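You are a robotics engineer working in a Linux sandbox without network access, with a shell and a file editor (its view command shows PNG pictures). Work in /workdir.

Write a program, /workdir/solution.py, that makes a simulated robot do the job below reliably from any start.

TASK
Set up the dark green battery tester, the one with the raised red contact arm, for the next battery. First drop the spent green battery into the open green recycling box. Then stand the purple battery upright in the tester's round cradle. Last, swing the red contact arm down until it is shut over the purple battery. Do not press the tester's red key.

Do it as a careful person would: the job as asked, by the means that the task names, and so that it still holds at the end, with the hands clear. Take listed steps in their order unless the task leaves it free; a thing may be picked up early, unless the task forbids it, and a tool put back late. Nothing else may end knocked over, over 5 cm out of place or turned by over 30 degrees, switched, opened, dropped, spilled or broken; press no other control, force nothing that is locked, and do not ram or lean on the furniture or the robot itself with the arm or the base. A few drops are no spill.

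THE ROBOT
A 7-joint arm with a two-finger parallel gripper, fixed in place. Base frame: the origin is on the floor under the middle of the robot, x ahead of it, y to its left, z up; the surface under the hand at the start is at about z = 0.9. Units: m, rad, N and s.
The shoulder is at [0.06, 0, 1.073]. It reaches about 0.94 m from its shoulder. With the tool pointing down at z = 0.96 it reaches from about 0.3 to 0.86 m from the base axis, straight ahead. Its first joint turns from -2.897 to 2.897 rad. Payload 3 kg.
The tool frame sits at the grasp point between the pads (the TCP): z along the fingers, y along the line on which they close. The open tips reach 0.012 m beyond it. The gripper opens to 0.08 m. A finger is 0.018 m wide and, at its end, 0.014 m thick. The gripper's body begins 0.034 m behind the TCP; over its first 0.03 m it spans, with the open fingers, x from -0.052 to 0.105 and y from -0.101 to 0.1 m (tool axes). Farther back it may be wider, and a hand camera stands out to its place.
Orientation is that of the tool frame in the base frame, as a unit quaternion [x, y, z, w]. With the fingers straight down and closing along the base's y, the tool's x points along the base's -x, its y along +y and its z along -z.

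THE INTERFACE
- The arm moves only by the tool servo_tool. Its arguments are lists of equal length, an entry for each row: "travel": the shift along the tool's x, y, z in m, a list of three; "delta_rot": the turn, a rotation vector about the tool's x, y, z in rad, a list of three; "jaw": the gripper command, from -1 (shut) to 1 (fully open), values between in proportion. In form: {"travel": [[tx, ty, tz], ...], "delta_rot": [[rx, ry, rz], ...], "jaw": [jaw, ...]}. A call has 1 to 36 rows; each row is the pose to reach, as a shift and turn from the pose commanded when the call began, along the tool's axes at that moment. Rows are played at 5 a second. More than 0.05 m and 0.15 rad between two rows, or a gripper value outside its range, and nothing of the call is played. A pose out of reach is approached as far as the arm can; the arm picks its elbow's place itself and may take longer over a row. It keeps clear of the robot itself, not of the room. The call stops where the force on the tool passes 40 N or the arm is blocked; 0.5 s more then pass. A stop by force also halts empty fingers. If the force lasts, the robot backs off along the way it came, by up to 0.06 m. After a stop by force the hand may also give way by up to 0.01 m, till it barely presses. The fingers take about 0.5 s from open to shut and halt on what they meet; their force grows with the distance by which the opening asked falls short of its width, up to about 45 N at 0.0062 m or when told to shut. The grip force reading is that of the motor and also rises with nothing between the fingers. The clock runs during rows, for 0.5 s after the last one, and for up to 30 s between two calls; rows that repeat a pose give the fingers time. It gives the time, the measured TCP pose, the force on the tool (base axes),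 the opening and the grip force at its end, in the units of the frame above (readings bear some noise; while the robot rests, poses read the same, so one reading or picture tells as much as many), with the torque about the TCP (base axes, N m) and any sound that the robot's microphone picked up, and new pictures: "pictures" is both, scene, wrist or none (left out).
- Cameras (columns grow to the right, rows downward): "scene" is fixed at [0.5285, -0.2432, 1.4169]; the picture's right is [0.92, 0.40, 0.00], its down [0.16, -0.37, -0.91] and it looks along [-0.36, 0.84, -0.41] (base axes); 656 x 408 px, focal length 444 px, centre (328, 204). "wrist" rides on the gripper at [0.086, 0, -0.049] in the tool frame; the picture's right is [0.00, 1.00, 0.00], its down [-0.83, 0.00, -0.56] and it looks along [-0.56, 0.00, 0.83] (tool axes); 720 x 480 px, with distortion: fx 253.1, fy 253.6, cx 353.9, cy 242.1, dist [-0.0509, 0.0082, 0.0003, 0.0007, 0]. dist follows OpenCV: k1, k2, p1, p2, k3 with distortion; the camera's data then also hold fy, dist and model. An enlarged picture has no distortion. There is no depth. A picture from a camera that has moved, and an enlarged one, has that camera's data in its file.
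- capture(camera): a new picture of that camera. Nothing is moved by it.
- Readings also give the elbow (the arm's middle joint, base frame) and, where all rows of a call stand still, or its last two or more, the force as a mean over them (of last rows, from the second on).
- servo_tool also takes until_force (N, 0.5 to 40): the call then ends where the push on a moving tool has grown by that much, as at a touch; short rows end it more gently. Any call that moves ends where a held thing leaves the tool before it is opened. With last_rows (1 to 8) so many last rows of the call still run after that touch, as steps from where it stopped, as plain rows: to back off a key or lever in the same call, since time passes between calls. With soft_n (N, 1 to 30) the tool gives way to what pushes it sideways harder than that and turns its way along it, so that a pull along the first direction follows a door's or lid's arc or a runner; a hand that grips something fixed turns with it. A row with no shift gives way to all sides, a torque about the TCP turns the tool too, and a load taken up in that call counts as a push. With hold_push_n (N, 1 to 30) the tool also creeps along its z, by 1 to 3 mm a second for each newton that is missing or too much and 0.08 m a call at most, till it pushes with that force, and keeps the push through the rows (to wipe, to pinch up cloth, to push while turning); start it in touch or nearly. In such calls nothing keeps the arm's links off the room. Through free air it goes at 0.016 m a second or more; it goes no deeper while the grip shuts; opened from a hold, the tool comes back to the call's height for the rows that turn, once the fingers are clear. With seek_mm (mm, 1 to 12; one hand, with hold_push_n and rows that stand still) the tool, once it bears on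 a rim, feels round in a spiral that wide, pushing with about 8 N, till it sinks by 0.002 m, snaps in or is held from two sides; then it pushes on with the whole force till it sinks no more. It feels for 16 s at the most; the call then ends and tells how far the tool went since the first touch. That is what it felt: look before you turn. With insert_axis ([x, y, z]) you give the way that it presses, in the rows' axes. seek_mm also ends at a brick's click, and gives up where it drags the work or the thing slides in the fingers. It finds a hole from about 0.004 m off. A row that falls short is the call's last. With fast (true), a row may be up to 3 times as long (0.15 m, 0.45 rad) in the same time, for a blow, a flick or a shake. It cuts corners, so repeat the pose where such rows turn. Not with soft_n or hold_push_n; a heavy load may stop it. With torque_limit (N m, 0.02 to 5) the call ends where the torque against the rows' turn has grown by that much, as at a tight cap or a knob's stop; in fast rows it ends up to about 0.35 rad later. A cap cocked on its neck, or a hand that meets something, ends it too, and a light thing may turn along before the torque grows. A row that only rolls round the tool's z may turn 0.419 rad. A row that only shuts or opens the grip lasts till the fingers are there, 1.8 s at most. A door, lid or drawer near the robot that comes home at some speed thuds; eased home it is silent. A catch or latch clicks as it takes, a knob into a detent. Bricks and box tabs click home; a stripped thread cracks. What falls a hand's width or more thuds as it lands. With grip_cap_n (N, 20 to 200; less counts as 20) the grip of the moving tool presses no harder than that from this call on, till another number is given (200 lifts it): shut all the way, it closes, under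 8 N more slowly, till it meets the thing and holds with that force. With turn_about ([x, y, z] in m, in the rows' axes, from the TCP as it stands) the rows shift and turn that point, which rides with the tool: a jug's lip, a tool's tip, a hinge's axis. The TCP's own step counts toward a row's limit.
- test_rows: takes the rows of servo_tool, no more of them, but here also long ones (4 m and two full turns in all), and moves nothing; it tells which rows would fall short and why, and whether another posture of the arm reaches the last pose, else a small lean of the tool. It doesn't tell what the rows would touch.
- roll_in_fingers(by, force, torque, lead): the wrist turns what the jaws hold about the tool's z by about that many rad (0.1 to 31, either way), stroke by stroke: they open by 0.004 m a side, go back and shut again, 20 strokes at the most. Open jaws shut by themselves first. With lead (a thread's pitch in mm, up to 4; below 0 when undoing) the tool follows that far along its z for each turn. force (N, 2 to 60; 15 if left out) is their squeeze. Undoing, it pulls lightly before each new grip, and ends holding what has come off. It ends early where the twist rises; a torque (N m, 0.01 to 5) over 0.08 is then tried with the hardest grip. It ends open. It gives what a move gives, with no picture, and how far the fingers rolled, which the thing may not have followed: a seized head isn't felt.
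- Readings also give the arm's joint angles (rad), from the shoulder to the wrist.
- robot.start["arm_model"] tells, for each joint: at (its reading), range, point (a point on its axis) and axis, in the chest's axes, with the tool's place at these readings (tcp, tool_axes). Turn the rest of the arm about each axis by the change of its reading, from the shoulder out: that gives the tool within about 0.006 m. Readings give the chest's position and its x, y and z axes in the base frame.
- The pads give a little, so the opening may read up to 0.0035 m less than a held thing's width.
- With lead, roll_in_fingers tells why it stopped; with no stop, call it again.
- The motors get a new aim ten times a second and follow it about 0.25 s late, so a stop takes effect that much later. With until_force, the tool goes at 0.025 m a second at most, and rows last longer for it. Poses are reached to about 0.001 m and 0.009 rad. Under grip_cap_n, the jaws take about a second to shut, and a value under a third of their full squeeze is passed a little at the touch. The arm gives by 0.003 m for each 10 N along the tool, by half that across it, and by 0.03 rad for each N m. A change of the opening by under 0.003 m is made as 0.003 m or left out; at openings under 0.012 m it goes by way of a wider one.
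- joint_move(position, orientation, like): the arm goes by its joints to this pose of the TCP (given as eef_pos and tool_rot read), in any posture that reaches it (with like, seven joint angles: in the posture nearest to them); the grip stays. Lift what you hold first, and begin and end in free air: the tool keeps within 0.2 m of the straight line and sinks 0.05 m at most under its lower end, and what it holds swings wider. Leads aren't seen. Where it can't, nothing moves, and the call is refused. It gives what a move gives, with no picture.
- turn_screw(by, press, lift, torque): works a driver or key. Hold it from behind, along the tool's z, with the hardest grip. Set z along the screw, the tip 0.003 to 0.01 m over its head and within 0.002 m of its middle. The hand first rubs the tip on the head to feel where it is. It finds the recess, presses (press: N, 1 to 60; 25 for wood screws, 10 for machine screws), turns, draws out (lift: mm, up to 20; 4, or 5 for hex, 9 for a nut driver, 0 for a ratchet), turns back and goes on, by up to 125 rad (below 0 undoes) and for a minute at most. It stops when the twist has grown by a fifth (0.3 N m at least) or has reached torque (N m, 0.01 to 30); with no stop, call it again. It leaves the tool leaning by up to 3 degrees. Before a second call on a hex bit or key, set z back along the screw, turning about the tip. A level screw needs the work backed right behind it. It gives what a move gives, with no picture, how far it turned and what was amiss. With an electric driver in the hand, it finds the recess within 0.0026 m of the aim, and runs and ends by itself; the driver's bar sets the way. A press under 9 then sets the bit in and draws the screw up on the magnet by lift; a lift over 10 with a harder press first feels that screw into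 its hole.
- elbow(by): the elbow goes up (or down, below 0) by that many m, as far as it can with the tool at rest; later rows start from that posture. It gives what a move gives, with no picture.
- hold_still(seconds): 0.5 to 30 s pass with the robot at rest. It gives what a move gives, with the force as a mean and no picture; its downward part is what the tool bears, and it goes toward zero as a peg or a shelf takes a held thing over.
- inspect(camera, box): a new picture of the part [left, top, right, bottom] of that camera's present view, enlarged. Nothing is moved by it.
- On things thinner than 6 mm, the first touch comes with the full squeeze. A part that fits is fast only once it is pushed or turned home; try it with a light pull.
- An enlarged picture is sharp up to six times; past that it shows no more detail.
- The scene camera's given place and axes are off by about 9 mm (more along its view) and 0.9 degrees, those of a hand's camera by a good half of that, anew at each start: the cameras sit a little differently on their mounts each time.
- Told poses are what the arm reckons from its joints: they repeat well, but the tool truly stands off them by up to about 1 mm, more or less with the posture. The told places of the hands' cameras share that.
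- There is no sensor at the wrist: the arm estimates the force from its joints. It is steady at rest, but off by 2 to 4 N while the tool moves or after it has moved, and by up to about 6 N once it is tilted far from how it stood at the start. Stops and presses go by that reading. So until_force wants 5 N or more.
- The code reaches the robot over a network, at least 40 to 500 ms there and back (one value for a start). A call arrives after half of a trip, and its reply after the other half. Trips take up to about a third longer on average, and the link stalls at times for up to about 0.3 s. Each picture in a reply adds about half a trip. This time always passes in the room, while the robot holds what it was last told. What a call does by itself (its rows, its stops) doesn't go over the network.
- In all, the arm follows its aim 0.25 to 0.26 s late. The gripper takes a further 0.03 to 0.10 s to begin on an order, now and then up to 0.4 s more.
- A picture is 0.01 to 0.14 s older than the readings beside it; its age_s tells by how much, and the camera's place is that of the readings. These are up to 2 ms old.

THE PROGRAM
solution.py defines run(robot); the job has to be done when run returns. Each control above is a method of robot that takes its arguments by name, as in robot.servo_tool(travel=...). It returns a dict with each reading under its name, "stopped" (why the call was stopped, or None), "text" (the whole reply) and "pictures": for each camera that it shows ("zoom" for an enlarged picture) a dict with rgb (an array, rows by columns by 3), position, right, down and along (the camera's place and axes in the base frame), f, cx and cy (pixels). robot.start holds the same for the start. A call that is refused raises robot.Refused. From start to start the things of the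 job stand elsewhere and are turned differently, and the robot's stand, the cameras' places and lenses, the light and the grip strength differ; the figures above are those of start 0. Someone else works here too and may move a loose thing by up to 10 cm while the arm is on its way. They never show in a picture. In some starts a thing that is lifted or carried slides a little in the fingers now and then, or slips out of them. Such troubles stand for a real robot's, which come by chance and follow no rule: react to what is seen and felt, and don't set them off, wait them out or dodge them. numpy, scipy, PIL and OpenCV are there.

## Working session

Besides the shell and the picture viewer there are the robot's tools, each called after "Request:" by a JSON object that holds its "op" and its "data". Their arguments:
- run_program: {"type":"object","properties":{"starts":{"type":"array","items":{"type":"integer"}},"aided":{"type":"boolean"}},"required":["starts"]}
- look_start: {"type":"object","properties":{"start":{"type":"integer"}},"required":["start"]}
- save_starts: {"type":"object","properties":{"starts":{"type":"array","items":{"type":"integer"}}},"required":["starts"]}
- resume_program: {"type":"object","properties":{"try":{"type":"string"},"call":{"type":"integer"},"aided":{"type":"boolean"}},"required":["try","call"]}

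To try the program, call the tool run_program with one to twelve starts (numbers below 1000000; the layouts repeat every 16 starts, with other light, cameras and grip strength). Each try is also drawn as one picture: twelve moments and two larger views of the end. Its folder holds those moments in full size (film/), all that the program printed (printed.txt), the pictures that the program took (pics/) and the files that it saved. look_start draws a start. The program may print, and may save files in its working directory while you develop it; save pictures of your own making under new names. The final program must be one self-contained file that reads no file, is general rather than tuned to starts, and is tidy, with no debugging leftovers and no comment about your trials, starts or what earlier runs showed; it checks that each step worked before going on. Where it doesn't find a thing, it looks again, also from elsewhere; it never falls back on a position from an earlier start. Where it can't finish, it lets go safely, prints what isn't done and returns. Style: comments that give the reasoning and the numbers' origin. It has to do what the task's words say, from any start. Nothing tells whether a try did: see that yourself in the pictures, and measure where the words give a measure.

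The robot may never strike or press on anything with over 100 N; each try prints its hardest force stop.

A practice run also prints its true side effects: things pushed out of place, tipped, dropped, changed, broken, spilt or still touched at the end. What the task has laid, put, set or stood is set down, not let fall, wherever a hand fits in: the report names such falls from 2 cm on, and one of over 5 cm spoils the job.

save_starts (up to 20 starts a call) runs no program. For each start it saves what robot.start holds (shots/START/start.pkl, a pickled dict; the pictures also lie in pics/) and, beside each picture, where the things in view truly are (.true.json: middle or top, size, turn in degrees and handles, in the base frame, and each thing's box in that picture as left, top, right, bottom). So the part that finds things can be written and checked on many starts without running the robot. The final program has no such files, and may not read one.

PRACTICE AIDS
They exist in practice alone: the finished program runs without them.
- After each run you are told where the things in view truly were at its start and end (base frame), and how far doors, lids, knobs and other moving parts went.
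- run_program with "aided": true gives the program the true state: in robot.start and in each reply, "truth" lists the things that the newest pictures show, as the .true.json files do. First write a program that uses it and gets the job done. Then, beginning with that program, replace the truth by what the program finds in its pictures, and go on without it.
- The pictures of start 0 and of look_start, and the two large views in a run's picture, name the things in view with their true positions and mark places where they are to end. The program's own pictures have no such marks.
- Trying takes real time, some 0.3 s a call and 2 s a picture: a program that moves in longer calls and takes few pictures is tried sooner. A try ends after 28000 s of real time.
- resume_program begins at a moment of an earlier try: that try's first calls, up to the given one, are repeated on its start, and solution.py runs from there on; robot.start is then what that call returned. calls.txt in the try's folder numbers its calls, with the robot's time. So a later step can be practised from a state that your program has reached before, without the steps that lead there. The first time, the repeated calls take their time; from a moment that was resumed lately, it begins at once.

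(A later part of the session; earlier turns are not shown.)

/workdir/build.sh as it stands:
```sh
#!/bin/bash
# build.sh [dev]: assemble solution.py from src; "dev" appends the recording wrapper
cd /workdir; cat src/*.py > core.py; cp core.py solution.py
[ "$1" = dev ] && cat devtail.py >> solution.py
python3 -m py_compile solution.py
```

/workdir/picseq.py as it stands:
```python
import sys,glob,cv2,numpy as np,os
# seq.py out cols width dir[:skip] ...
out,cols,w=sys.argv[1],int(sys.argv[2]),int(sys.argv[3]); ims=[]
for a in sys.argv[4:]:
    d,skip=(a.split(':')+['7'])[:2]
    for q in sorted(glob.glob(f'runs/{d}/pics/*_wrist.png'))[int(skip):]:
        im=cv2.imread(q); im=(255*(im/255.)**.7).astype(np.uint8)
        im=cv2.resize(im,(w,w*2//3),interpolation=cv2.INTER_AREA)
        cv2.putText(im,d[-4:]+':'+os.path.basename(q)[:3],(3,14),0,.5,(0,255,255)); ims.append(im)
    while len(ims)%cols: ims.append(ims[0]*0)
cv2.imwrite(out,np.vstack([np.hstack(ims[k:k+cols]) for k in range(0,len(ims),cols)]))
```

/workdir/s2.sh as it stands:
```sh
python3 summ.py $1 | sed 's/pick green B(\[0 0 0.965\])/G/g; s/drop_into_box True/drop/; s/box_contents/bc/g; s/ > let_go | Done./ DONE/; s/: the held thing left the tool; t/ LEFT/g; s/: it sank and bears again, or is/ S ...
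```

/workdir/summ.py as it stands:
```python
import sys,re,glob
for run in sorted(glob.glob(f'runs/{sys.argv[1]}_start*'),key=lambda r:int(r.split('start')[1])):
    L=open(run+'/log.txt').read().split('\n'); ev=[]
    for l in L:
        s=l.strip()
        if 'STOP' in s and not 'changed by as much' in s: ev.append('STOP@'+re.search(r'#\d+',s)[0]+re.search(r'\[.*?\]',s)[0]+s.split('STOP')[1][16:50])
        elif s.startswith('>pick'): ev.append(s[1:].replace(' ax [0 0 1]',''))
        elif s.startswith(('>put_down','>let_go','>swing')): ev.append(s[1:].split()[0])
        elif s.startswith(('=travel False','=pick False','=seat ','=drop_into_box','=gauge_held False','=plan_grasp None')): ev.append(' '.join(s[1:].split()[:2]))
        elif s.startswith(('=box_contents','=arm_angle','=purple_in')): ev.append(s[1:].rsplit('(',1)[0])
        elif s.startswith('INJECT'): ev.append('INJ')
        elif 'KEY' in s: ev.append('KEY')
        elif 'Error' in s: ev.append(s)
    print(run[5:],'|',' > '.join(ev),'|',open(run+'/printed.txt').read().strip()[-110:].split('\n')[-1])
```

Request:
{"op": "resume_program", "data": {"try": "071_start7014", "call": 125, "aided": true}}

```text
start 7014: the program ran to its end; ended at 371 s after 156 calls; force stops 0; side effects: none; picture: runs/072_start7014/film.png
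truly, at the start (base frame, m): battery middle [0.267, 0.536, 0.965], turned -135.0 degrees; battery recycling box middle [0.44, 0.57, 0.965], turned -129.0 degrees; battery middle [0.311, 0.303, 0.93], turned -145.0 degrees; battery cradle top [0.267, 0.536, 0.935], turned -45.0 degrees; battery tester contact arm middle [0.307, 0.576, 1.052], turned to 105.0 degrees (shut 0.0, open 105.0); soap press lever middle [0.042, 0.65, 1.217], turned to -0.0 degrees (shut 0.0, open 55.0); battery test key middle [0.304, 0.46, 0.942], slid to -0.0 (shut 0.0, open 0.003); wax pot middle [0.281, 0.673, 1.545], turned -46.0 degrees; light bulb middle [0.38, 0.281, 0.956], turned -135.0 degrees; soap press ram middle [0.069, 0.677, 1.051], slid to 0.0 (shut 0.0, open 0.037); light bulb middle [0.437, 0.225, 0.956], turned -135.0 degrees; wax pot middle [0.2, 0.754, 1.545], turned -41.0 degrees; soap press punch middle [0.069, 0.677, 1.001], slid to -0.0 (shut 0.0, open 0.01)
truly, at the end (base frame, m): battery recycling box middle [0.439, 0.568, 0.965], turned -130.0 degrees; battery middle [0.267, 0.536, 0.965], turned -168.0 degrees; battery cradle top [0.267, 0.536, 0.935], turned -45.0 degrees; battery tester contact arm middle [0.262, 0.531, 1.005], turned to 1.4 degrees (shut 0.0, open 105.0); battery test key middle [0.304, 0.46, 0.942], slid to -0.0 (shut 0.0, open 0.003); light bulb middle [0.38, 0.281, 0.956], turned -135.0 degrees; soap press lever middle [0.042, 0.65, 1.217], turned to -0.0 degrees (shut 0.0, open 55.0); light bulb middle [0.437, 0.225, 0.956], turned -135.0 degrees; soap press ram middle [0.069, 0.677, 1.051], slid to 0.0 (shut 0.0, open 0.037); soap bar middle [-0.016, 0.478, 0.913], turned -42.0 degrees; soap press punch middle [0.069, 0.677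, 1.001], slid to -0.0 (shut 0.0, open 0.01); light bulb middle [0.494, 0.168, 0.956], turned -135.0 degrees; bulb test key middle [0.55, 0.274, 0.957], slid to -0.0 (shut 0.0, open 0.003); wax pot middle [0.281, 0.673, 1.545], turned -46.0 degrees
truly, parts that move: battery tester contact arm turns from 0 (shut) to 105 (open) degrees: 105 at the start, 1.3 to 105 on the way, 1.4 at the end; soap press lever turns from 0 (shut) to 55 (open) degrees: -0 at the start, -0 to -0 on the way, -0 at the end; battery test key slides from 0 (shut) to 3 (open) mm: -0 at the start, -0 to -0 on the way, -0 at the end; soap press ram slides from 0 (shut) to 37 (open) mm: 0 at the start, 0 to 0 on the way, 0 at the end; soap press punch slides from 0 (shut) to 10 (open) mm: -0 at the start, -0 to -0 on the way, -0 at the end; bulb test key slides from 0 (shut) to 3 (open) mm: -0 at the start, -0 to -0 on the way, -0 at the end; engraver start key slides from 0 (shut) to 3 (open) mm: -0 at the start, -0 to -0 on the way, -0 at the end
Done.
```

```bash
cd /workdir && ./s2.sh 072 1500; sed -n 100,112p runs/069_start6015/log.txt | cut -c1-170; sed -n 40,52p runs/069_start6015/calls.txt; cat inject_near.py
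```

```text
072_start7014 | bc 0.0005  > P([-0.2329 0.0763 0.9165] ax [-1 -0.03 0]) > seat False > let_go > put_down > P([-0.1721 -0.0788 0.9165] ax [-0.016 1 0]) > seat False > let_go > put_down > STOP@#88[-0.1711 -0.0629 0.9694 -0.3682 -0.0603]13: the held thing left the tool;  > travel False > P([-0.1957 -0.1153 0.9165] ax [-0.888 0.461 0]) > seat False > let_go > put_down > P([-0.168 -0.0813 0.93]) > seat True  DONE
      #41 PIC 10 wrist ery[-0.2053 0.0929 0.917] t90; box[0.1547 -0.0823 0.965] t0; ery[-0.1896 -0.289 0.93] t0; cr[0.0002 -0.0004]; arm 105.0
      =spot_box ([0.171 -0.0997 2.92], 0.5626) (0.1s)
      =spot_battery (B([-0.2253 -0.4738 0.93] ax [0 0 1]), 0.2468) (0.1s)
      =seated_score 0 (0.0s)
    >travel [-0.2 -0.33 1.12 1.2 0.2]
      #43 servo r29 t 57.4 [-0.1992 -0.3305 1.12 1.2 0.2056] F [0.4 -0.2 1] w 0.0536 g 0.1 q [1.2 -0.9 -0.6 2.6 -0.3 1.3 -1.2]  
    =travel True (0.7s)
    >sight green
      #44 PIC 11 wrist ery[-0.2053 0.0929 0.917] t90; box[0.1547 -0.0823 0.965] t0; ery[-0.1896 -0.289 0.93] t0; cr[0.0002 -0.0004]; arm 105.0
      =spot_box ([0.1595 -0.0731 1.556], 0.6074) (0.1s)
      =spot_battery (B([-0.1973 0.0756 0.9165] ax [-0.03 -1 0]), 0.5121) (0.1s)
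      =seated_score 0 (0.0s)
    =sight B([-0.1973 0.0756 0.9165] ax [-0.03 -1 0]) (0.2s)
40 49.1 s servo_tool
41 49.4 s capture
42 50.8 s test_rows
43 57.4 s servo_tool
44 57.7 s capture
45 58.9 s test_rows
46 60.1 s servo_tool
47 61.8 s test_rows
48 68.0 s servo_tool
49 68.2 s capture
50 69.3 s capture
51 70.4 s capture
52 71.1 s test_rows

# ---- injected drops right by the cradle (development only)
import os as _os
_rng = np.random.default_rng(int.from_bytes(_os.urandom(4), 'little'))
_budget = dict(green=1, purple=2)
def _drop(j):
    h = j.hand; _budget[j.kind] -= 1
    r, a = _rng.uniform(.003, .032), _rng.uniform(.35 * np.pi, 1.65 * np.pi)
    goal = h.pose + np.r_[r * np.cos(a), r * np.sin(a), _rng.uniform(-.015, .025), 0, _rng.uniform(-.1, .05)]
    rows = h.rows(path([h.pose, goal, goal], .012, TURN)); rows['jaw'][-1] = 2 * (h.state['width'] + .005) / FULLY_OPEN - 1
    _log('INJECT', j.kind, goal)
    h.play(rows); h.play(h.rows(raised(goal, .03)[None]) | dict(jaw=rows['jaw'][-1:])); h.set_jaws(0.0)
    return False
_pick, _lower = Job.pick, Job.lower_into_cradle
def _pick2(j, kind, b):
    ok = _pick(j, kind, b)
    return _drop(j) if ok and kind == 'green' and _budget[kind] > 0 else ok
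def _lower2(j, heading):
    return _drop(j) if _budget['purple'] > 0 else _lower(j, heading)
Job.pick, Job.lower_into_cradle = _pick2, _lower2
```

Request:
{"op": "resume_program", "data": {"try": "069_start6015", "call": 49, "aided": true}}

```text
start 6015: the program ran to its end; ended at 262 s after 120 calls; force stops 0; side effects: none; picture: runs/073_start6015/film.png
truly, at the start (base frame, m): battery middle [0.267, 0.536, 0.965], turned -135.0 degrees; battery recycling box middle [0.434, 0.588, 0.965], turned -45.0 degrees; battery middle [0.338, 0.198, 0.93], turned -161.0 degrees; battery cradle top [0.267, 0.536, 0.935], turned -45.0 degrees; battery tester contact arm middle [0.307, 0.576, 1.052], turned to 105.0 degrees (shut 0.0, open 105.0); soap press lever middle [0.042, 0.65, 1.217], turned to -0.0 degrees (shut 0.0, open 55.0); battery test key middle [0.304, 0.46, 0.942], slid to -0.0 (shut 0.0, open 0.003); duster middle [0.207, 0.867, 1.309], its own corners [[0.125, 0.938, 1.238], [0.271, 0.789, 1.242], [0.284, 0.801, 1.24], [0.139, 0.95, 1.242]], 13% lying open; light bulb middle [0.38, 0.281, 0.956], turned -135.0 degrees; soap press ram middle [0.069, 0.677, 1.051], slid to 0.0 (shut 0.0, open 0.037); soap press punch middle [0.069, 0.677, 1.001], slid to -0.0 (shut 0.0, open 0.01)
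truly, at the end (base frame, m): battery recycling box middle [0.434, 0.589, 0.965], turned -45.0 degrees; battery middle [0.267, 0.536, 0.965], turned -117.0 degrees; battery cradle top [0.267, 0.536, 0.935], turned -45.0 degrees; battery tester contact arm middle [0.262, 0.531, 1.005], turned to 1.4 degrees (shut 0.0, open 105.0); battery test key middle [0.304, 0.46, 0.942], slid to -0.0 (shut 0.0, open 0.003); light bulb middle [0.38, 0.281, 0.956], turned -135.0 degrees; soap press lever middle [0.042, 0.65, 1.217], turned to -0.0 degrees (shut 0.0, open 55.0); light bulb middle [0.437, 0.225, 0.956], turned -135.0 degrees; soap press ram middle [0.069, 0.677, 1.051], slid to 0.0 (shut 0.0, open 0.037); soap press punch middle [0.069, 0.677, 1.001], slid to -0.0 (shut 0.0, open 0.01); soap bar middle [-0.036, 0.474, 0.913], turned -54.0 degrees; light bulb middle [0.494, 0.168, 0.956], turned -135.0 degrees; bulb test key middle [0.55, 0.274, 0.957], slid to -0.0 (shut 0.0, open 0.003)
truly, parts that move: battery tester contact arm turns from 0 (shut) to 105 (open) degrees: 105 at the start, 1.3 to 105 on the way, 1.4 at the end; soap press lever turns from 0 (shut) to 55 (open) degrees: -0 at the start, -0 to -0 on the way, -0 at the end; battery test key slides from 0 (shut) to 3 (open) mm: -0 at the start, -0 to -0 on the way, -0 at the end; soap press ram slides from 0 (shut) to 37 (open) mm: 0 at the start, 0 to 0 on the way, 0 at the end; soap press punch slides from 0 (shut) to 10 (open) mm: -0 at the start, -0 to -0 on the way, -0 at the end; bulb test key slides from 0 (shut) to 3 (open) mm: -0 at the start, -0 to -0 on the way, -0 at the end; engraver start key slides from 0 (shut) to 3 (open) mm: -0 at the start, -0 to -0 on the way, -0 at the end
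Done.
```

```bash
cd /workdir && ./s2.sh 073 1500; grep -n -A28 -m1 ">pick green" runs/073_start6015/log.txt | cut -c1-190; grep -n "soap" runs/069_start6015/printed.txt | head -3; python3 picseq.py v/a.png 7 260 073_start6015:0
```

```text
073_start6015 | G([-0.2087 0.0869 0.9165] ax [-0.244 -0.97 0]) > drop > bc 0.0012  > P([-0.1878 -0.2905 0.93]) > seat False > let_go > put_down > P([-0.1688 -0.0796 0.93]) > seat True  DONE
94:  >pick green B([-0.2087 0.0869 0.9165] ax [-0.244 -0.97 0])
95-    >grip green B([-0.2087 0.0869 0.9165] ax [-0.244 -0.97 0])
96-      >plan_grasp green B([-0.2087 0.0869 0.9165] ax [-0.244 -0.97 0])
97-      =plan_grasp ([-0.2087 0.0869 0.9195 4.466 0], 0.054) (0.1s)
98-      #40 servo r1 t 127.2 [-0.2003 -0.3294 1.119 1.202 0.1989] F [0.8 -0.1 -0.7] w 0.0536 g 0 q [1.4 -1 -0.8 2.6 -0.5 1.4 -1]  
99-      >travel [-0.2087 0.0869 0.9745 4.466 0]
100-        #42 servo r36 t 137.8 [-0.2081 0.0874 0.9741 4.461 0.0025] F [1.3 -1.3 1.1] w 0.0536 g 0 q [2.9 -0.5 -1.3 2.5 -0.6 0.9 -3.2]  
101-      =travel True (2.1s)
102-      >sight green
103-        #43 PIC 16 wrist ery[-0.2054 0.0932 0.917] t90; box[0.1547 -0.0818 0.965] t0; ery[-0.1896 -0.2887 0.93] t0
104-        =spot_battery (B([-0.2059 0.0937 0.9165] ax [-0.702 -0.712 0]), 0.7198) (0.2s)
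105-        =seated_score 0 (0.0s)
106-      =sight B([-0.2059 0.0937 0.9165] ax [-0.702 -0.712 0]) (0.2s)
107-      >plan_grasp green B([-0.2059 0.0937 0.9165] ax [-0.702 -0.712 0])
108-      =plan_grasp ([-0.2171 0.0823 0.9195 4.234 0], 0.054) (0.1s)
109-      #45 servo r1 t 139.9 [-0.2079 0.0872 0.9741 4.461 0.0025] F [1.2 -1.1 1] w 0.0536 g 0.1 q [2.9 -0.5 -1.3 2.5 -0.6 0.9 -3.2]  
110-      >travel [-0.2171 0.0823 0.9745 4.234 0]
111-        #46 elbow r0 t 142.1 [-0.2078 0.0869 0.9749 4.459 0.0025] F [1.6 -0.4 0.9] w 0.0536 g 0 q [1.9 -0.2 -0.3 2.5 -0.1 0.8 -3.6]  out of reach, approached as far as the arm can: row 1
112-        #48 servo r3 t 145.2 [-0.2159 0.0819 0.975 4.235 0.0012] F [1.4 0.7 1.4] w 0.0536 g 0.1 q [1.9 -0.2 -0.3 2.5 -0.1 0.8 -3.4]  
113-      =travel True (1.3s)
114-      >sight green
115-        #49 PIC 17 wrist ery[-0.2054 0.0932 0.917] t90; box[0.1547 -0.0818 0.965] t0; ery[-0.1896 -0.2887 0.93] t0
116-        =spot_battery (B([-0.2058 0.093 0.9165] ax [-0.707 -0.707 0]), 0.7213) (0.2s)
117-        =seated_score 0 (0.0s)
118-      =sight B([-0.2058 0.093 0.9165] ax [-0.707 -0.707 0]) (0.2s)
119-      #50 servo r6 t 148.9 [-0.2166 0.0813 0.9192 4.235 -0.0004] F [1.3 -0.4 2.4] w 0.0536 g 0 q [1.9 -0.1 -0.3 2.6 -0 0.6 -3.4]  
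120-      #51 servo r1 t 150.6 [-0.2165 0.0814 0.9192 4.235 -0.0004] F [1.1 -0.3 2] w 0.0316 g 26.8 q [1.9 -0.1 -0.3 2.6 -0 0.6 -3.4]  
121-    =grip True (4.0s)
122-    #52 servo r3 t 152 [-0.217 0.0812 0.9443 4.235 0.0012] F [1.3 -0.4 -2] w 0.0316 g 27.6 q [1.9 -0.1 -0.3 2.6 -0.1 0.7 -3.4]  
```

View /workdir/v/a.png

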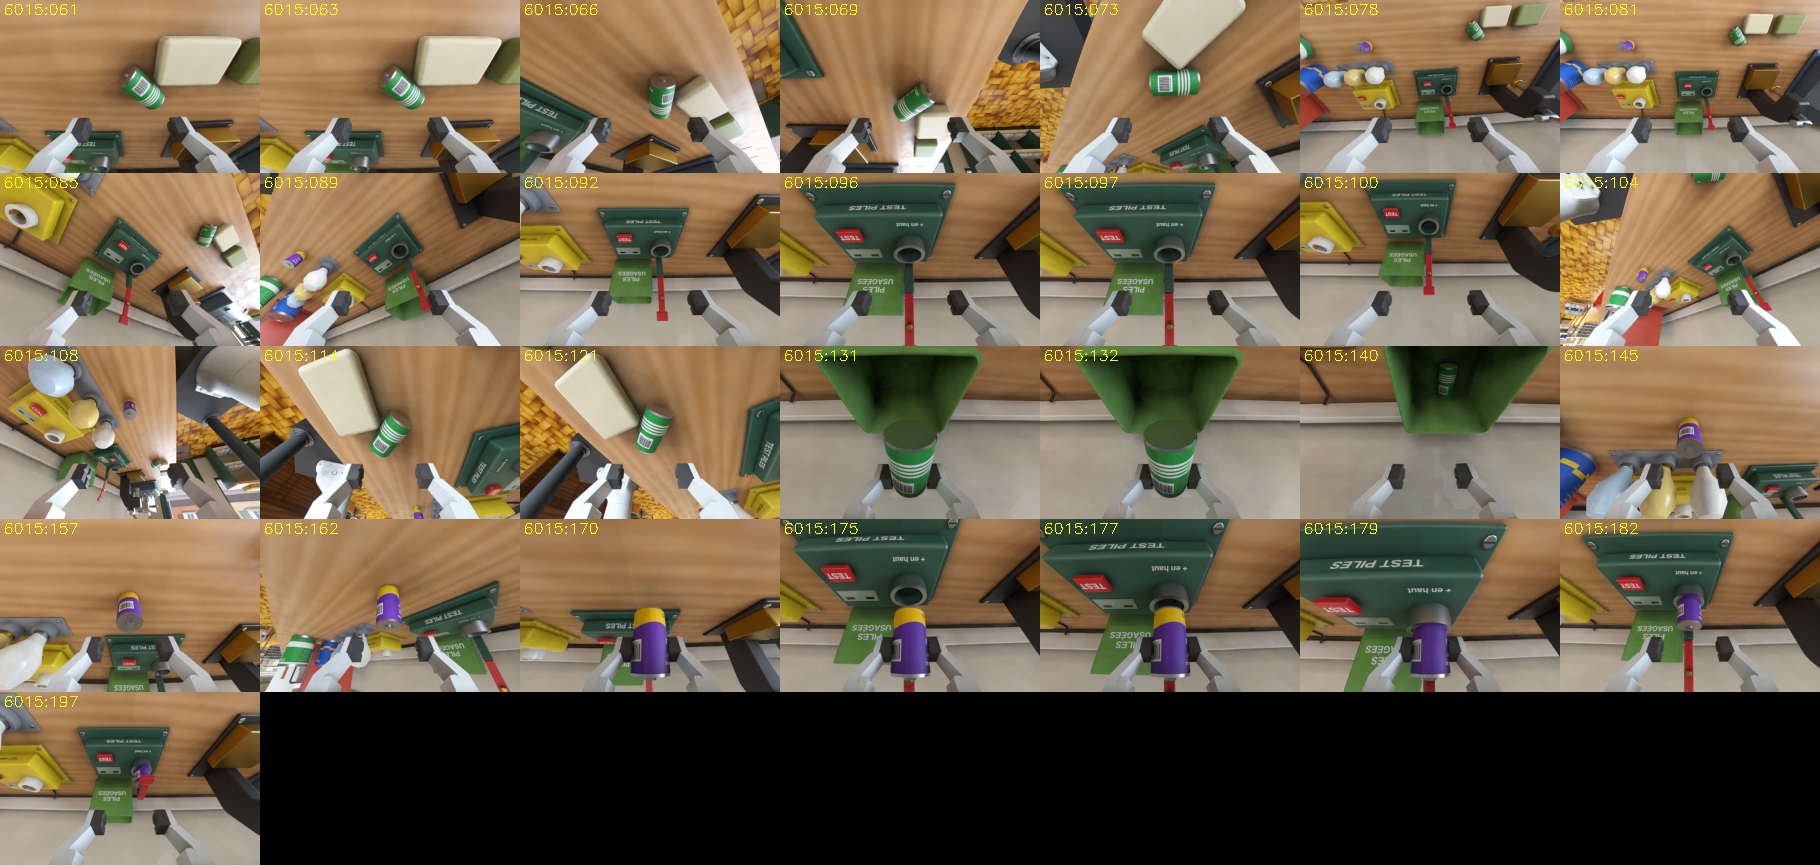

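Request:
{"op": "run_program", "data": {"starts": [7005,7007,7008], "aided": true}}

```text
start 7005: the program ran to its end; ended at 106 s after 84 calls; force stops 0; side effects: none; picture: runs/074_start7005/film.png
truly, at the start (base frame, m): battery middle [0.267, 0.536, 0.965], turned -135.0 degrees; battery recycling box middle [0.481, 0.528, 0.965], turned 34.0 degrees; battery middle [0.128, 0.308, 0.93], turned 2.0 degrees; battery cradle top [0.267, 0.536, 0.935], turned -45.0 degrees; battery tester contact arm middle [0.307, 0.576, 1.052], turned to 105.0 degrees (shut 0.0, open 105.0); soap press lever middle [0.042, 0.65, 1.217], turned to -0.0 degrees (shut 0.0, open 55.0); soap bar middle [-0.016, 0.479, 0.913], turned -45.0 degrees; soap bar middle [-0.093, 0.557, 0.913], turned -45.0 degrees; soap press ram middle [0.069, 0.677, 1.051], slid to 0.0 (shut 0.0, open 0.037); soap press punch middle [0.069, 0.677, 1.001], slid to -0.0 (shut 0.0, open 0.01); engraver start key middle [-0.157, 0.819, 0.977], slid to -0.0 (shut 0.0, open 0.003)
truly, at the end (base frame, m): battery recycling box middle [0.479, 0.526, 0.965], turned 34.0 degrees; battery middle [0.267, 0.536, 0.965], turned 90.0 degrees; battery cradle top [0.267, 0.536, 0.935], turned -45.0 degrees; battery tester contact arm middle [0.262, 0.531, 1.005], turned to 1.4 degrees (shut 0.0, open 105.0); battery test key middle [0.304, 0.46, 0.942], slid to -0.0 (shut 0.0, open 0.003); light bulb middle [0.38, 0.281, 0.956], turned -135.0 degrees; soap press lever middle [0.042, 0.65, 1.217], turned to -0.0 degrees (shut 0.0, open 55.0); light bulb middle [0.437, 0.225, 0.956], turned -135.0 degrees; soap press ram middle [0.069, 0.677, 1.051], slid to 0.0 (shut 0.0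, open 0.037); soap bar middle [-0.016, 0.479, 0.913], turned -45.0 degrees; soap press punch middle [0.069, 0.677, 1.001], slid to -0.0 (shut 0.0, open 0.01); soap cube middle [0.467, 0.475, 1.533], turned -48.0 degrees; wax pot middle [0.363, 0.594, 1.545], turned -49.0 degrees; light bulb middle [0.494, 0.168, 0.956], turned -135.0 degrees; bulb test key middle [0.55, 0.274, 0.957], slid to -0.0 (shut 0.0, open 0.003); wax pot middle [0.281, 0.673, 1.545], turned -46.0 degrees
truly, parts that move: battery tester contact arm turns from 0 (shut) to 105 (open) degrees: 105 at the start, 1.2 to 105 on the way, 1.4 at the end; soap press lever turns from 0 (shut) to 55 (open) degrees: -0 at the start, -0 to -0 on the way, -0 at the end; soap press ram slides from 0 (shut) to 37 (open) mm: 0 at the start, 0 to 0 on the way, 0 at the end; soap press punch slides from 0 (shut) to 10 (open) mm: -0 at the start, -0 to -0 on the way, -0 at the end; engraver start key slides from 0 (shut) to 3 (open) mm: -0 at the start, -0 to -0 on the way, -0 at the end; battery test key slides from 0 (shut) to 3 (open) mm: -0 at the start, -0 to -0 on the way, -0 at the end; bulb test key slides from 0 (shut) to 3 (open) mm: -0 at the start, -0 to -0 on the way, -0 at the end
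Done.

start 7007: the program ran to its end; ended at 120 s after 96 calls; force stops 0; side effects: none; picture: runs/074_start7007/film.png
truly, at the start (base frame, m): battery middle [0.267, 0.536, 0.965], turned -135.0 degrees; battery recycling box middle [0.434, 0.588, 0.965], turned -45.0 degrees; battery middle [0.338, 0.198, 0.93], turned -161.0 degrees; battery cradle top [0.267, 0.536, 0.935], turned -45.0 degrees; battery tester contact arm middle [0.307, 0.576, 1.052], turned to 105.0 degrees (shut 0.0, open 105.0); light bulb middle [0.437, 0.225, 0.956], turned -135.0 degrees; light bulb middle [0.494, 0.168, 0.956], turned -135.0 degrees; light bulb middle [0.38, 0.281, 0.956], turned -135.0 degrees; bulb test key middle [0.55, 0.274, 0.957], slid to -0.0 (shut 0.0, open 0.003); paint tin middle [0.593, 0.069, 0.956], turned -45.0 degrees; paint tin middle [0.508, -0.016, 0.956], turned -45.0 degrees; battery test key middle [0.304, 0.46, 0.942], slid to -0.0 (shut 0.0, open 0.003)
truly, at the end (base frame, m): battery recycling box middle [0.434, 0.588, 0.965], turned -45.0 degrees; battery middle [0.268, 0.536, 0.965], turned -117.0 degrees; battery cradle top [0.267, 0.536, 0.935], turned -45.0 degrees; battery tester contact arm middle [0.262, 0.531, 1.005], turned to 1.4 degrees (shut 0.0, open 105.0); battery test key middle [0.304, 0.46, 0.942], slid to -0.0 (shut 0.0, open 0.003); light bulb middle [0.38, 0.281, 0.956], turned -135.0 degrees; soap press lever middle [0.042, 0.65, 1.217], turned to -0.0 degrees (shut 0.0, open 55.0); light bulb middle [0.437, 0.225, 0.956], turned -135.0 degrees; soap press ram middle [0.069, 0.677, 1.051], slid to 0.0 (shut 0.0, open 0.037); soap bar middle [-0.008, 0.472, 0.913], turned -45.0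 degrees; soap press punch middle [0.069, 0.677, 1.001], slid to -0.0 (shut 0.0, open 0.01); light bulb middle [0.494, 0.168, 0.956], turned -135.0 degrees; bulb test key middle [0.55, 0.274, 0.957], slid to -0.0 (shut 0.0, open 0.003)
truly, parts that move: battery tester contact arm turns from 0 (shut) to 105 (open) degrees: 105 at the start, 1.3 to 105 on the way, 1.4 at the end; bulb test key slides from 0 (shut) to 3 (open) mm: -0 at the start, -0 to -0 on the way, -0 at the end; battery test key slides from 0 (shut) to 3 (open) mm: -0 at the start, -0 to -0 on the way, -0 at the end; soap press lever turns from 0 (shut) to 55 (open) degrees: -0 at the start, -0 to -0 on the way, -0 at the end; soap press ram slides from 0 (shut) to 37 (open) mm: 0 at the start, 0 to 0 on the way, 0 at the end; soap press punch slides from 0 (shut) to 10 (open) mm: -0 at the start, -0 to -0 on the way, -0 at the end
Done.

start 7008: the program ran to its end; ended at 207 s after 140 calls; force stops 0; side effects: none; picture: runs/074_start7008/film.png
truly, at the start (base frame, m): battery middle [0.267, 0.536, 0.965], turned -135.0 degrees; battery recycling box middle [0.361, 0.636, 0.965], turned -46.0 degrees; battery middle [0.307, 0.218, 0.93], turned 119.0 degrees; battery cradle top [0.267, 0.536, 0.935], turned -45.0 degrees; battery tester contact arm middle [0.307, 0.576, 1.052], turned to 105.0 degrees (shut 0.0, open 105.0); soap press lever middle [0.042, 0.65, 1.217], turned to -0.0 degrees (shut 0.0, open 55.0); soap press ram middle [0.069, 0.677, 1.051], slid to 0.0 (shut 0.0, open 0.037); soap press punch middle [0.069, 0.677, 1.001], slid to -0.0 (shut 0.0, open 0.01); duster middle [0.206, 0.867, 1.309], its own corners [[0.125, 0.938, 1.238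], [0.271, 0.789, 1.242], [0.284, 0.801, 1.24], [0.139, 0.95, 1.242]], 13% lying open; soap bar middle [-0.014, 0.477, 0.913], turned -45.0 degrees
truly, at the end (base frame, m): battery recycling box middle [0.358, 0.634, 0.965], turned -46.0 degrees; battery middle [0.267, 0.537, 0.965], turned -53.0 degrees; battery cradle top [0.267, 0.536, 0.935], turned -45.0 degrees; battery tester contact arm middle [0.262, 0.531, 1.005], turned to 1.4 degrees (shut 0.0, open 105.0); battery test key middle [0.304, 0.46, 0.942], slid to -0.0 (shut 0.0, open 0.003); light bulb middle [0.38, 0.282, 0.956], turned -135.0 degrees; soap press lever middle [0.042, 0.65, 1.217], turned to -0.0 degrees (shut 0.0, open 55.0); light bulb middle [0.437, 0.225, 0.956], turned -135.0 degrees; soap press ram middle [0.069, 0.677, 1.051], slid to 0.0 (shut 0.0, open 0.037); soap bar middle [-0.014, 0.477, 0.913], turned -45.0 degrees; soap press punch middle [0.069, 0.677, 1.001], slid to -0.0 (shut 0.0, open 0.01); light bulb middle [0.494, 0.168, 0.956], turned -135.0 degrees; bulb test key middle [0.55, 0.274, 0.957], slid to -0.0 (shut 0.0, open 0.003)
truly, parts that move: battery tester contact arm turns from 0 (shut) to 105 (open) degrees: 105 at the start, 1.3 to 105 on the way, 1.4 at the end; soap press lever turns from 0 (shut) to 55 (open) degrees: -0 at the start, -0 to -0 on the way, -0 at the end; soap press ram slides from 0 (shut) to 37 (open) mm: 0 at the start, 0 to 0 on the way, 0 at the end; soap press punch slides from 0 (shut) to 10 (open) mm: -0 at the start, -0 to -0 on the way, -0 at the end; battery test key slides from 0 (shut) to 3 (open) mm: -0 at the start, -0 to -0 on the way, -0 at the end; bulb test key slides from 0 (shut) to 3 (open) mm: -0 at the start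, -0 to -0 on the way, -0 at the end
Done.
```

```bash
cd /workdir && for s in 7005 7007 7008; do echo == $s; grep calibrate runs/074_start$s/log.txt | tail -1 | cut -c1-160; tac runs/074_start$s/log.txt | grep -m1 -B200 ">seat" | tac | sed -n '1,/=seat /p' | grep -E "PIC|refine|servo|seated_score" | sed 's/box\[[^;]*; //; s/; arm 105.0//; s/ q \[.*\]//' | cut -c1-170; done; echo; ./s2.sh 074 900
```

```text
== 7005
  =calibrate ([0.2669 0.5374 0.7925], [-0.0002 -0.0012 -0.0054 0.0012 -0.0011 -0.0069], 0.1318) (0.0s)
      #57 servo r15 t 70.9 [-0.1149 -0.0001 0.9696 -0.0004 0.3945] F [-2.6 0.2 -2.5] w 0.0314 g 33.9  
      #58 PIC 12 wrist ery[0.1095 -0.1786 0.921] t90; ery[-0.1113 -0.0017 0.934] t1; cr[-0.0009 -0.0011]
      =refine_purple (B([-0.1103 -0.0004 0.9338] ax [-0.001 0.016 1]), 0.9242) (0.1s)
      #61 servo r7 t 74.9 [-0.0046 -0.0003 1.045 -0.0032 0.3945] F [-2.2 -0.1 -4.2] w 0.0314 g 34.1  
      #62 PIC 13 wrist ery[0.1095 -0.1786 0.921] t90; ery[-0.0009 -0.0011 1.01] t1; cr[-0.0009 -0.0011]
      =refine_purple (B([0.0001 -0.0002 1.009] ax [0 0.012 1]), 0.9148) (0.1s)
      #63 servo r3 t 76.8 [-0.0046 0.0001 1.028 -0.0034 0.3919] F [1.6 -1.5 -2.8] w 0.0314 g 33.7  
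        #64 PIC 14 wrist ery[0.1095 -0.1786 0.921] t90; ery[-0.0009 -0.0011 0.993] t1; cr[-0.0009 -0.0011]
        =refine_purple (B([-0.0004 0.0002 0.993] ax [0.001 0.009 1]), 0.9206) (0.1s)
      #65 servo r9 t 79.9 [-0.0038 0 1 0.0048 0.3942] F [-0.5 -2.2 -0.8] w 0.0314 g 34.2 STOP stopped in row 9: the force on the tool changed by as much as was aske 
      #66 PIC 15 wrist ery[0.1095 -0.1786 0.921] t90; ery[-0.0009 -0.0011 0.965] t1; cr[-0.0009 -0.0011]
      =seated_score 0.8691 (0.0s)
      #67 servo r1 t 81.3 [-0.0039 -0.0001 1 0.005 0.3924] F [-0.1 -2.1 -1.2] w 0.0543 g 0  
      #68 servo r4 t 82.8 [-0.0255 -0.0004 1.051 0.0052 0.395] F [-0.9 -1.2 -1.2] w 0.0543 g 0  
== 7007
  =calibrate ([0.2682 0.5368 0.7829], [-0.0017 0.0018 -0.0104 0.0104 0.0019 0.0123], 0.149) (0.0s)
      #67 servo r8 t 81.6 [-0.1152 -0.0007 0.97 0.0073 0.4036] F [-0.1 -1 -2.3] w 0.0324 g 33.8  
      #68 PIC 14 wrist ery[0.1629 -0.0813 0.934] t0; ery[-0.1167 -0.0007 0.96] t0; cr[-0.0014 0.0003]
      =refine_purple (B([-0.1167 -0.0014 0.9612] ax [-0.004 -0.011 1]), 0.9156) (0.1s)
      #71 servo r7 t 85.3 [0.0014 0.0005 1.018 0.0046 0.4052] F [-0.3 0.7 -1.8] w 0.0324 g 33.8  
      #72 PIC 15 wrist ery[0.1629 -0.0813 0.934] t0; ery[0.0007 -0.0004 1.008] t0; cr[-0.0014 0.0003]
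      =refine_purple (B([0.0001 -0.0003 1.01] ax [-0.003 -0.011 1]), 0.9223) (0.1s)
      #73 servo r3 t 87 [0.0011 0 1.002 0.0046 0.4052] F [0.1 0.4 -0.2] w 0.0324 g 34.5  
        #74 PIC 16 wrist ery[0.1629 -0.0813 0.934] t0; ery[0.0007 -0.0004 0.992] t0; cr[-0.0014 0.0003]
        =refine_purple (B([-0.0006 -0.0007 0.993] ax [0.003 -0.01 1]), 0.9217) (0.1s)
      #75 servo r10 t 88.9 [0.0011 0.0001 0.9951 0.0046 0.4052] F [0.6 -0.4 0.8] w 0.0324 g 33.9 STOP stopped in row 5: the force on the tool changed by as much as was as
      #76 PIC 17 wrist ery[0.1629 -0.0813 0.934] t0; ery[0.0007 -0.0004 0.985] t0; cr[-0.0014 0.0003]
      =seated_score 0 (0.0s)
      #77 servo r1 t 94.6 [0.0003 -0.0001 0.9754 0.0028 0.4049] F [0.2 -0.2 0.2] w 0.0324 g 33.7
      #78 PIC 18 wrist ery[0.1629 -0.0813 0.934] t0; ery[-0.0007 -0.0004 0.965] t1; cr[-0.0014 0.0003]
      =seated_score 0.8197 (0.0s)
      #79 servo r1 t 95.7 [0.0003 -0.0001 0.9754 0.0025 0.4023] F [0.6 -0.2 -0.2] w 0.0542 g 0  
      #80 servo r4 t 97.2 [-0.022 -0.0001 1.026 0.0013 0.4063] F [1.6 0.2 -3.4] w 0.0542 g 0.1  
== 7008
  =calibrate ([0.2673 0.5362 0.7879], [-0.0046 0.0007 -0.0062 0.002 -0.0052 -0.0003], 0.0968) (0.0s)
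      #113 servo r15 t 169 [-0.1148 -0.0004 0.971 -0.0023 0.4054] F [-1.7 -1 -2.4] w 0.0327 g 44.3  
      #114 PIC 22 wrist ery[0.1186 0.0352 0.921] t90; ery[-0.1142 -0.0003 0.96] t0; cr[-0.0003 0.0001]
      =refine_purple (B([-0.1148 0.0002 0.9607] ax [-0.017 -0.002 1]), 0.9119) (0.1s)
      #117 servo r7 t 173.2 [0.0005 0.0002 1.02 -0.0016 0.3892] F [-1.5 -0.3 -1.5] w 0.0327 g 44.8  
      #118 PIC 23 wrist ery[0.1186 0.0352 0.921] t90; ery[0.0018 0.0008 1.009] t1; cr[-0.0003 0.0001]
      =refine_purple (B([0.001 0.0001 1.01] ax [0.009 0.006 1]), 0.923) (0.1s)
      #119 servo r3 t 175.2 [-0.001 0.0005 1.003 -0.0012 0.4032] F [-1 0.7 -1.7] w 0.0327 g 44.6  
        #120 PIC 24 wrist ery[0.1186 0.0352 0.921] t90; ery[0.0004 0.0008 0.992] t0; cr[-0.0003 0.0001]
        =refine_purple (B([0 0.0004 0.9927] ax [0.003 0 1]), 0.9158) (0.1s)
      #121 servo r9 t 178.6 [-0.0012 0.0004 0.9752 -0.0015 0.4007] F [-1.5 0.4 -0.8] w 0.0327 g 45 STOP stopped in row 9: the force on the tool changed by as much as was 
      #122 PIC 25 wrist ery[0.1186 0.0352 0.921] t90; ery[0.0004 0.0008 0.965] t0; cr[-0.0003 0.0001]
      =seated_score 0.8558 (0.0s)
      #123 servo r1 t 180.1 [-0.0012 0.0004 0.9752 -0.0015 0.4007] F [-1 0 -1.3] w 0.0537 g 0  
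      #124 servo r4 t 181.7 [-0.0228 0.0002 1.025 -0.0015 0.4101] F [-1 -0.8 -2.2] w 0.0537 g 0  

074_start7005 | G > drop > bc 0.0002  > P([-0.2576 -0.065 0.93]) > seat True  DONE
074_start7007 | G > drop > bc 0.0011  > P([-0.1891 -0.2893 0.93]) > seat False > let_go > put_down > P([-0.1691 -0.0804 0.93]) > STOP@#77[0.0003 -0.0001 0.9754 0.0028 0.4049]1 SEEK  > seat True  DONE
074_start7008 | G > drop > bc 0.0004  > P([-0.1941 -0.2544 0.93]) > seat False > let_go > put_down > P([-0.1698 -0.0799 0.93]) > STOP@#76[-0.0836 -0.0007 1.021 -0.0072 0.3969]4 LEFT > P([-0.1684 0.0005 0.9165] ax [-1 -0.01 0]) > seat False > let_go > put_down > P([-0.2002 -0.1809 0.93]) > seat True  DONE
```

```bash
cd /workdir && ./build.sh && cmp core.py solution.py && awk 'length>120{print FNR": "length}' solution.py; diff solution_v070.py solution.py; cp -r src src_v075; cp solution.py solution_v075.py
```

```text
814d813
<     [-0.270, -0.210, 0.030, 0.350, 0.000, 0.926, 0.000],    # soap bars
825a825,826
> # Two soap bars lie loose, one after the other, somewhere in this strip along the counter's front.
> SOAP_STRIP = np.array([-0.270, -0.210, 0.015, 0.375, 0.000, 0.926, 0.000])
890,892c891,905
<     def distance(self, points, batteries=()):
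<         """From each point to the nearest fixture, the box or one of the batteries; below 0 inside."""
<         blocks = np.vstack([FIXTURES] + [battery_balls(battery)[:, [0, 0, 1, 1, 2, 2, 3]] for battery in batteries])
---
>     def loose_blocks(self, ignored):
>         """Keep-out blocks for the soap bars and for the batteries, less the ignored one."""
>         soap, blocks = SOAP_STRIP.copy(), []
>         for kind, battery in self.batteries.items():
>             balls = battery_balls(battery)
>             if kind != ignored:
>                 blocks.append(balls[:, [0, 0, 1, 1, 2, 2, 3]])
>             # A battery that reaches well into the strip, from the tester's side, has the bars beyond it.
>             if balls[:, 0].min() < soap[1] + RADIUS / 2 and balls[:, 0].max() > soap[0] - RADIUS / 2:
>                 soap[2] = np.clip(balls[:, 1].max() + RADIUS, *soap[2:4])
>         return [soap, *blocks]
> 
>     def distance(self, points, loose=()):
>         """From each point to the nearest fixture, the box or one of the loose blocks; below 0 inside."""
>         blocks = np.vstack([FIXTURES, *loose])
913,914c926
<         batteries = [battery for kind, battery in self.batteries.items() if kind != ignored]
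<         return (self.distance(points, batteries) - radii).min(1)
---
>         return (self.distance(points, self.loose_blocks(ignored)) - radii).min(1)
```

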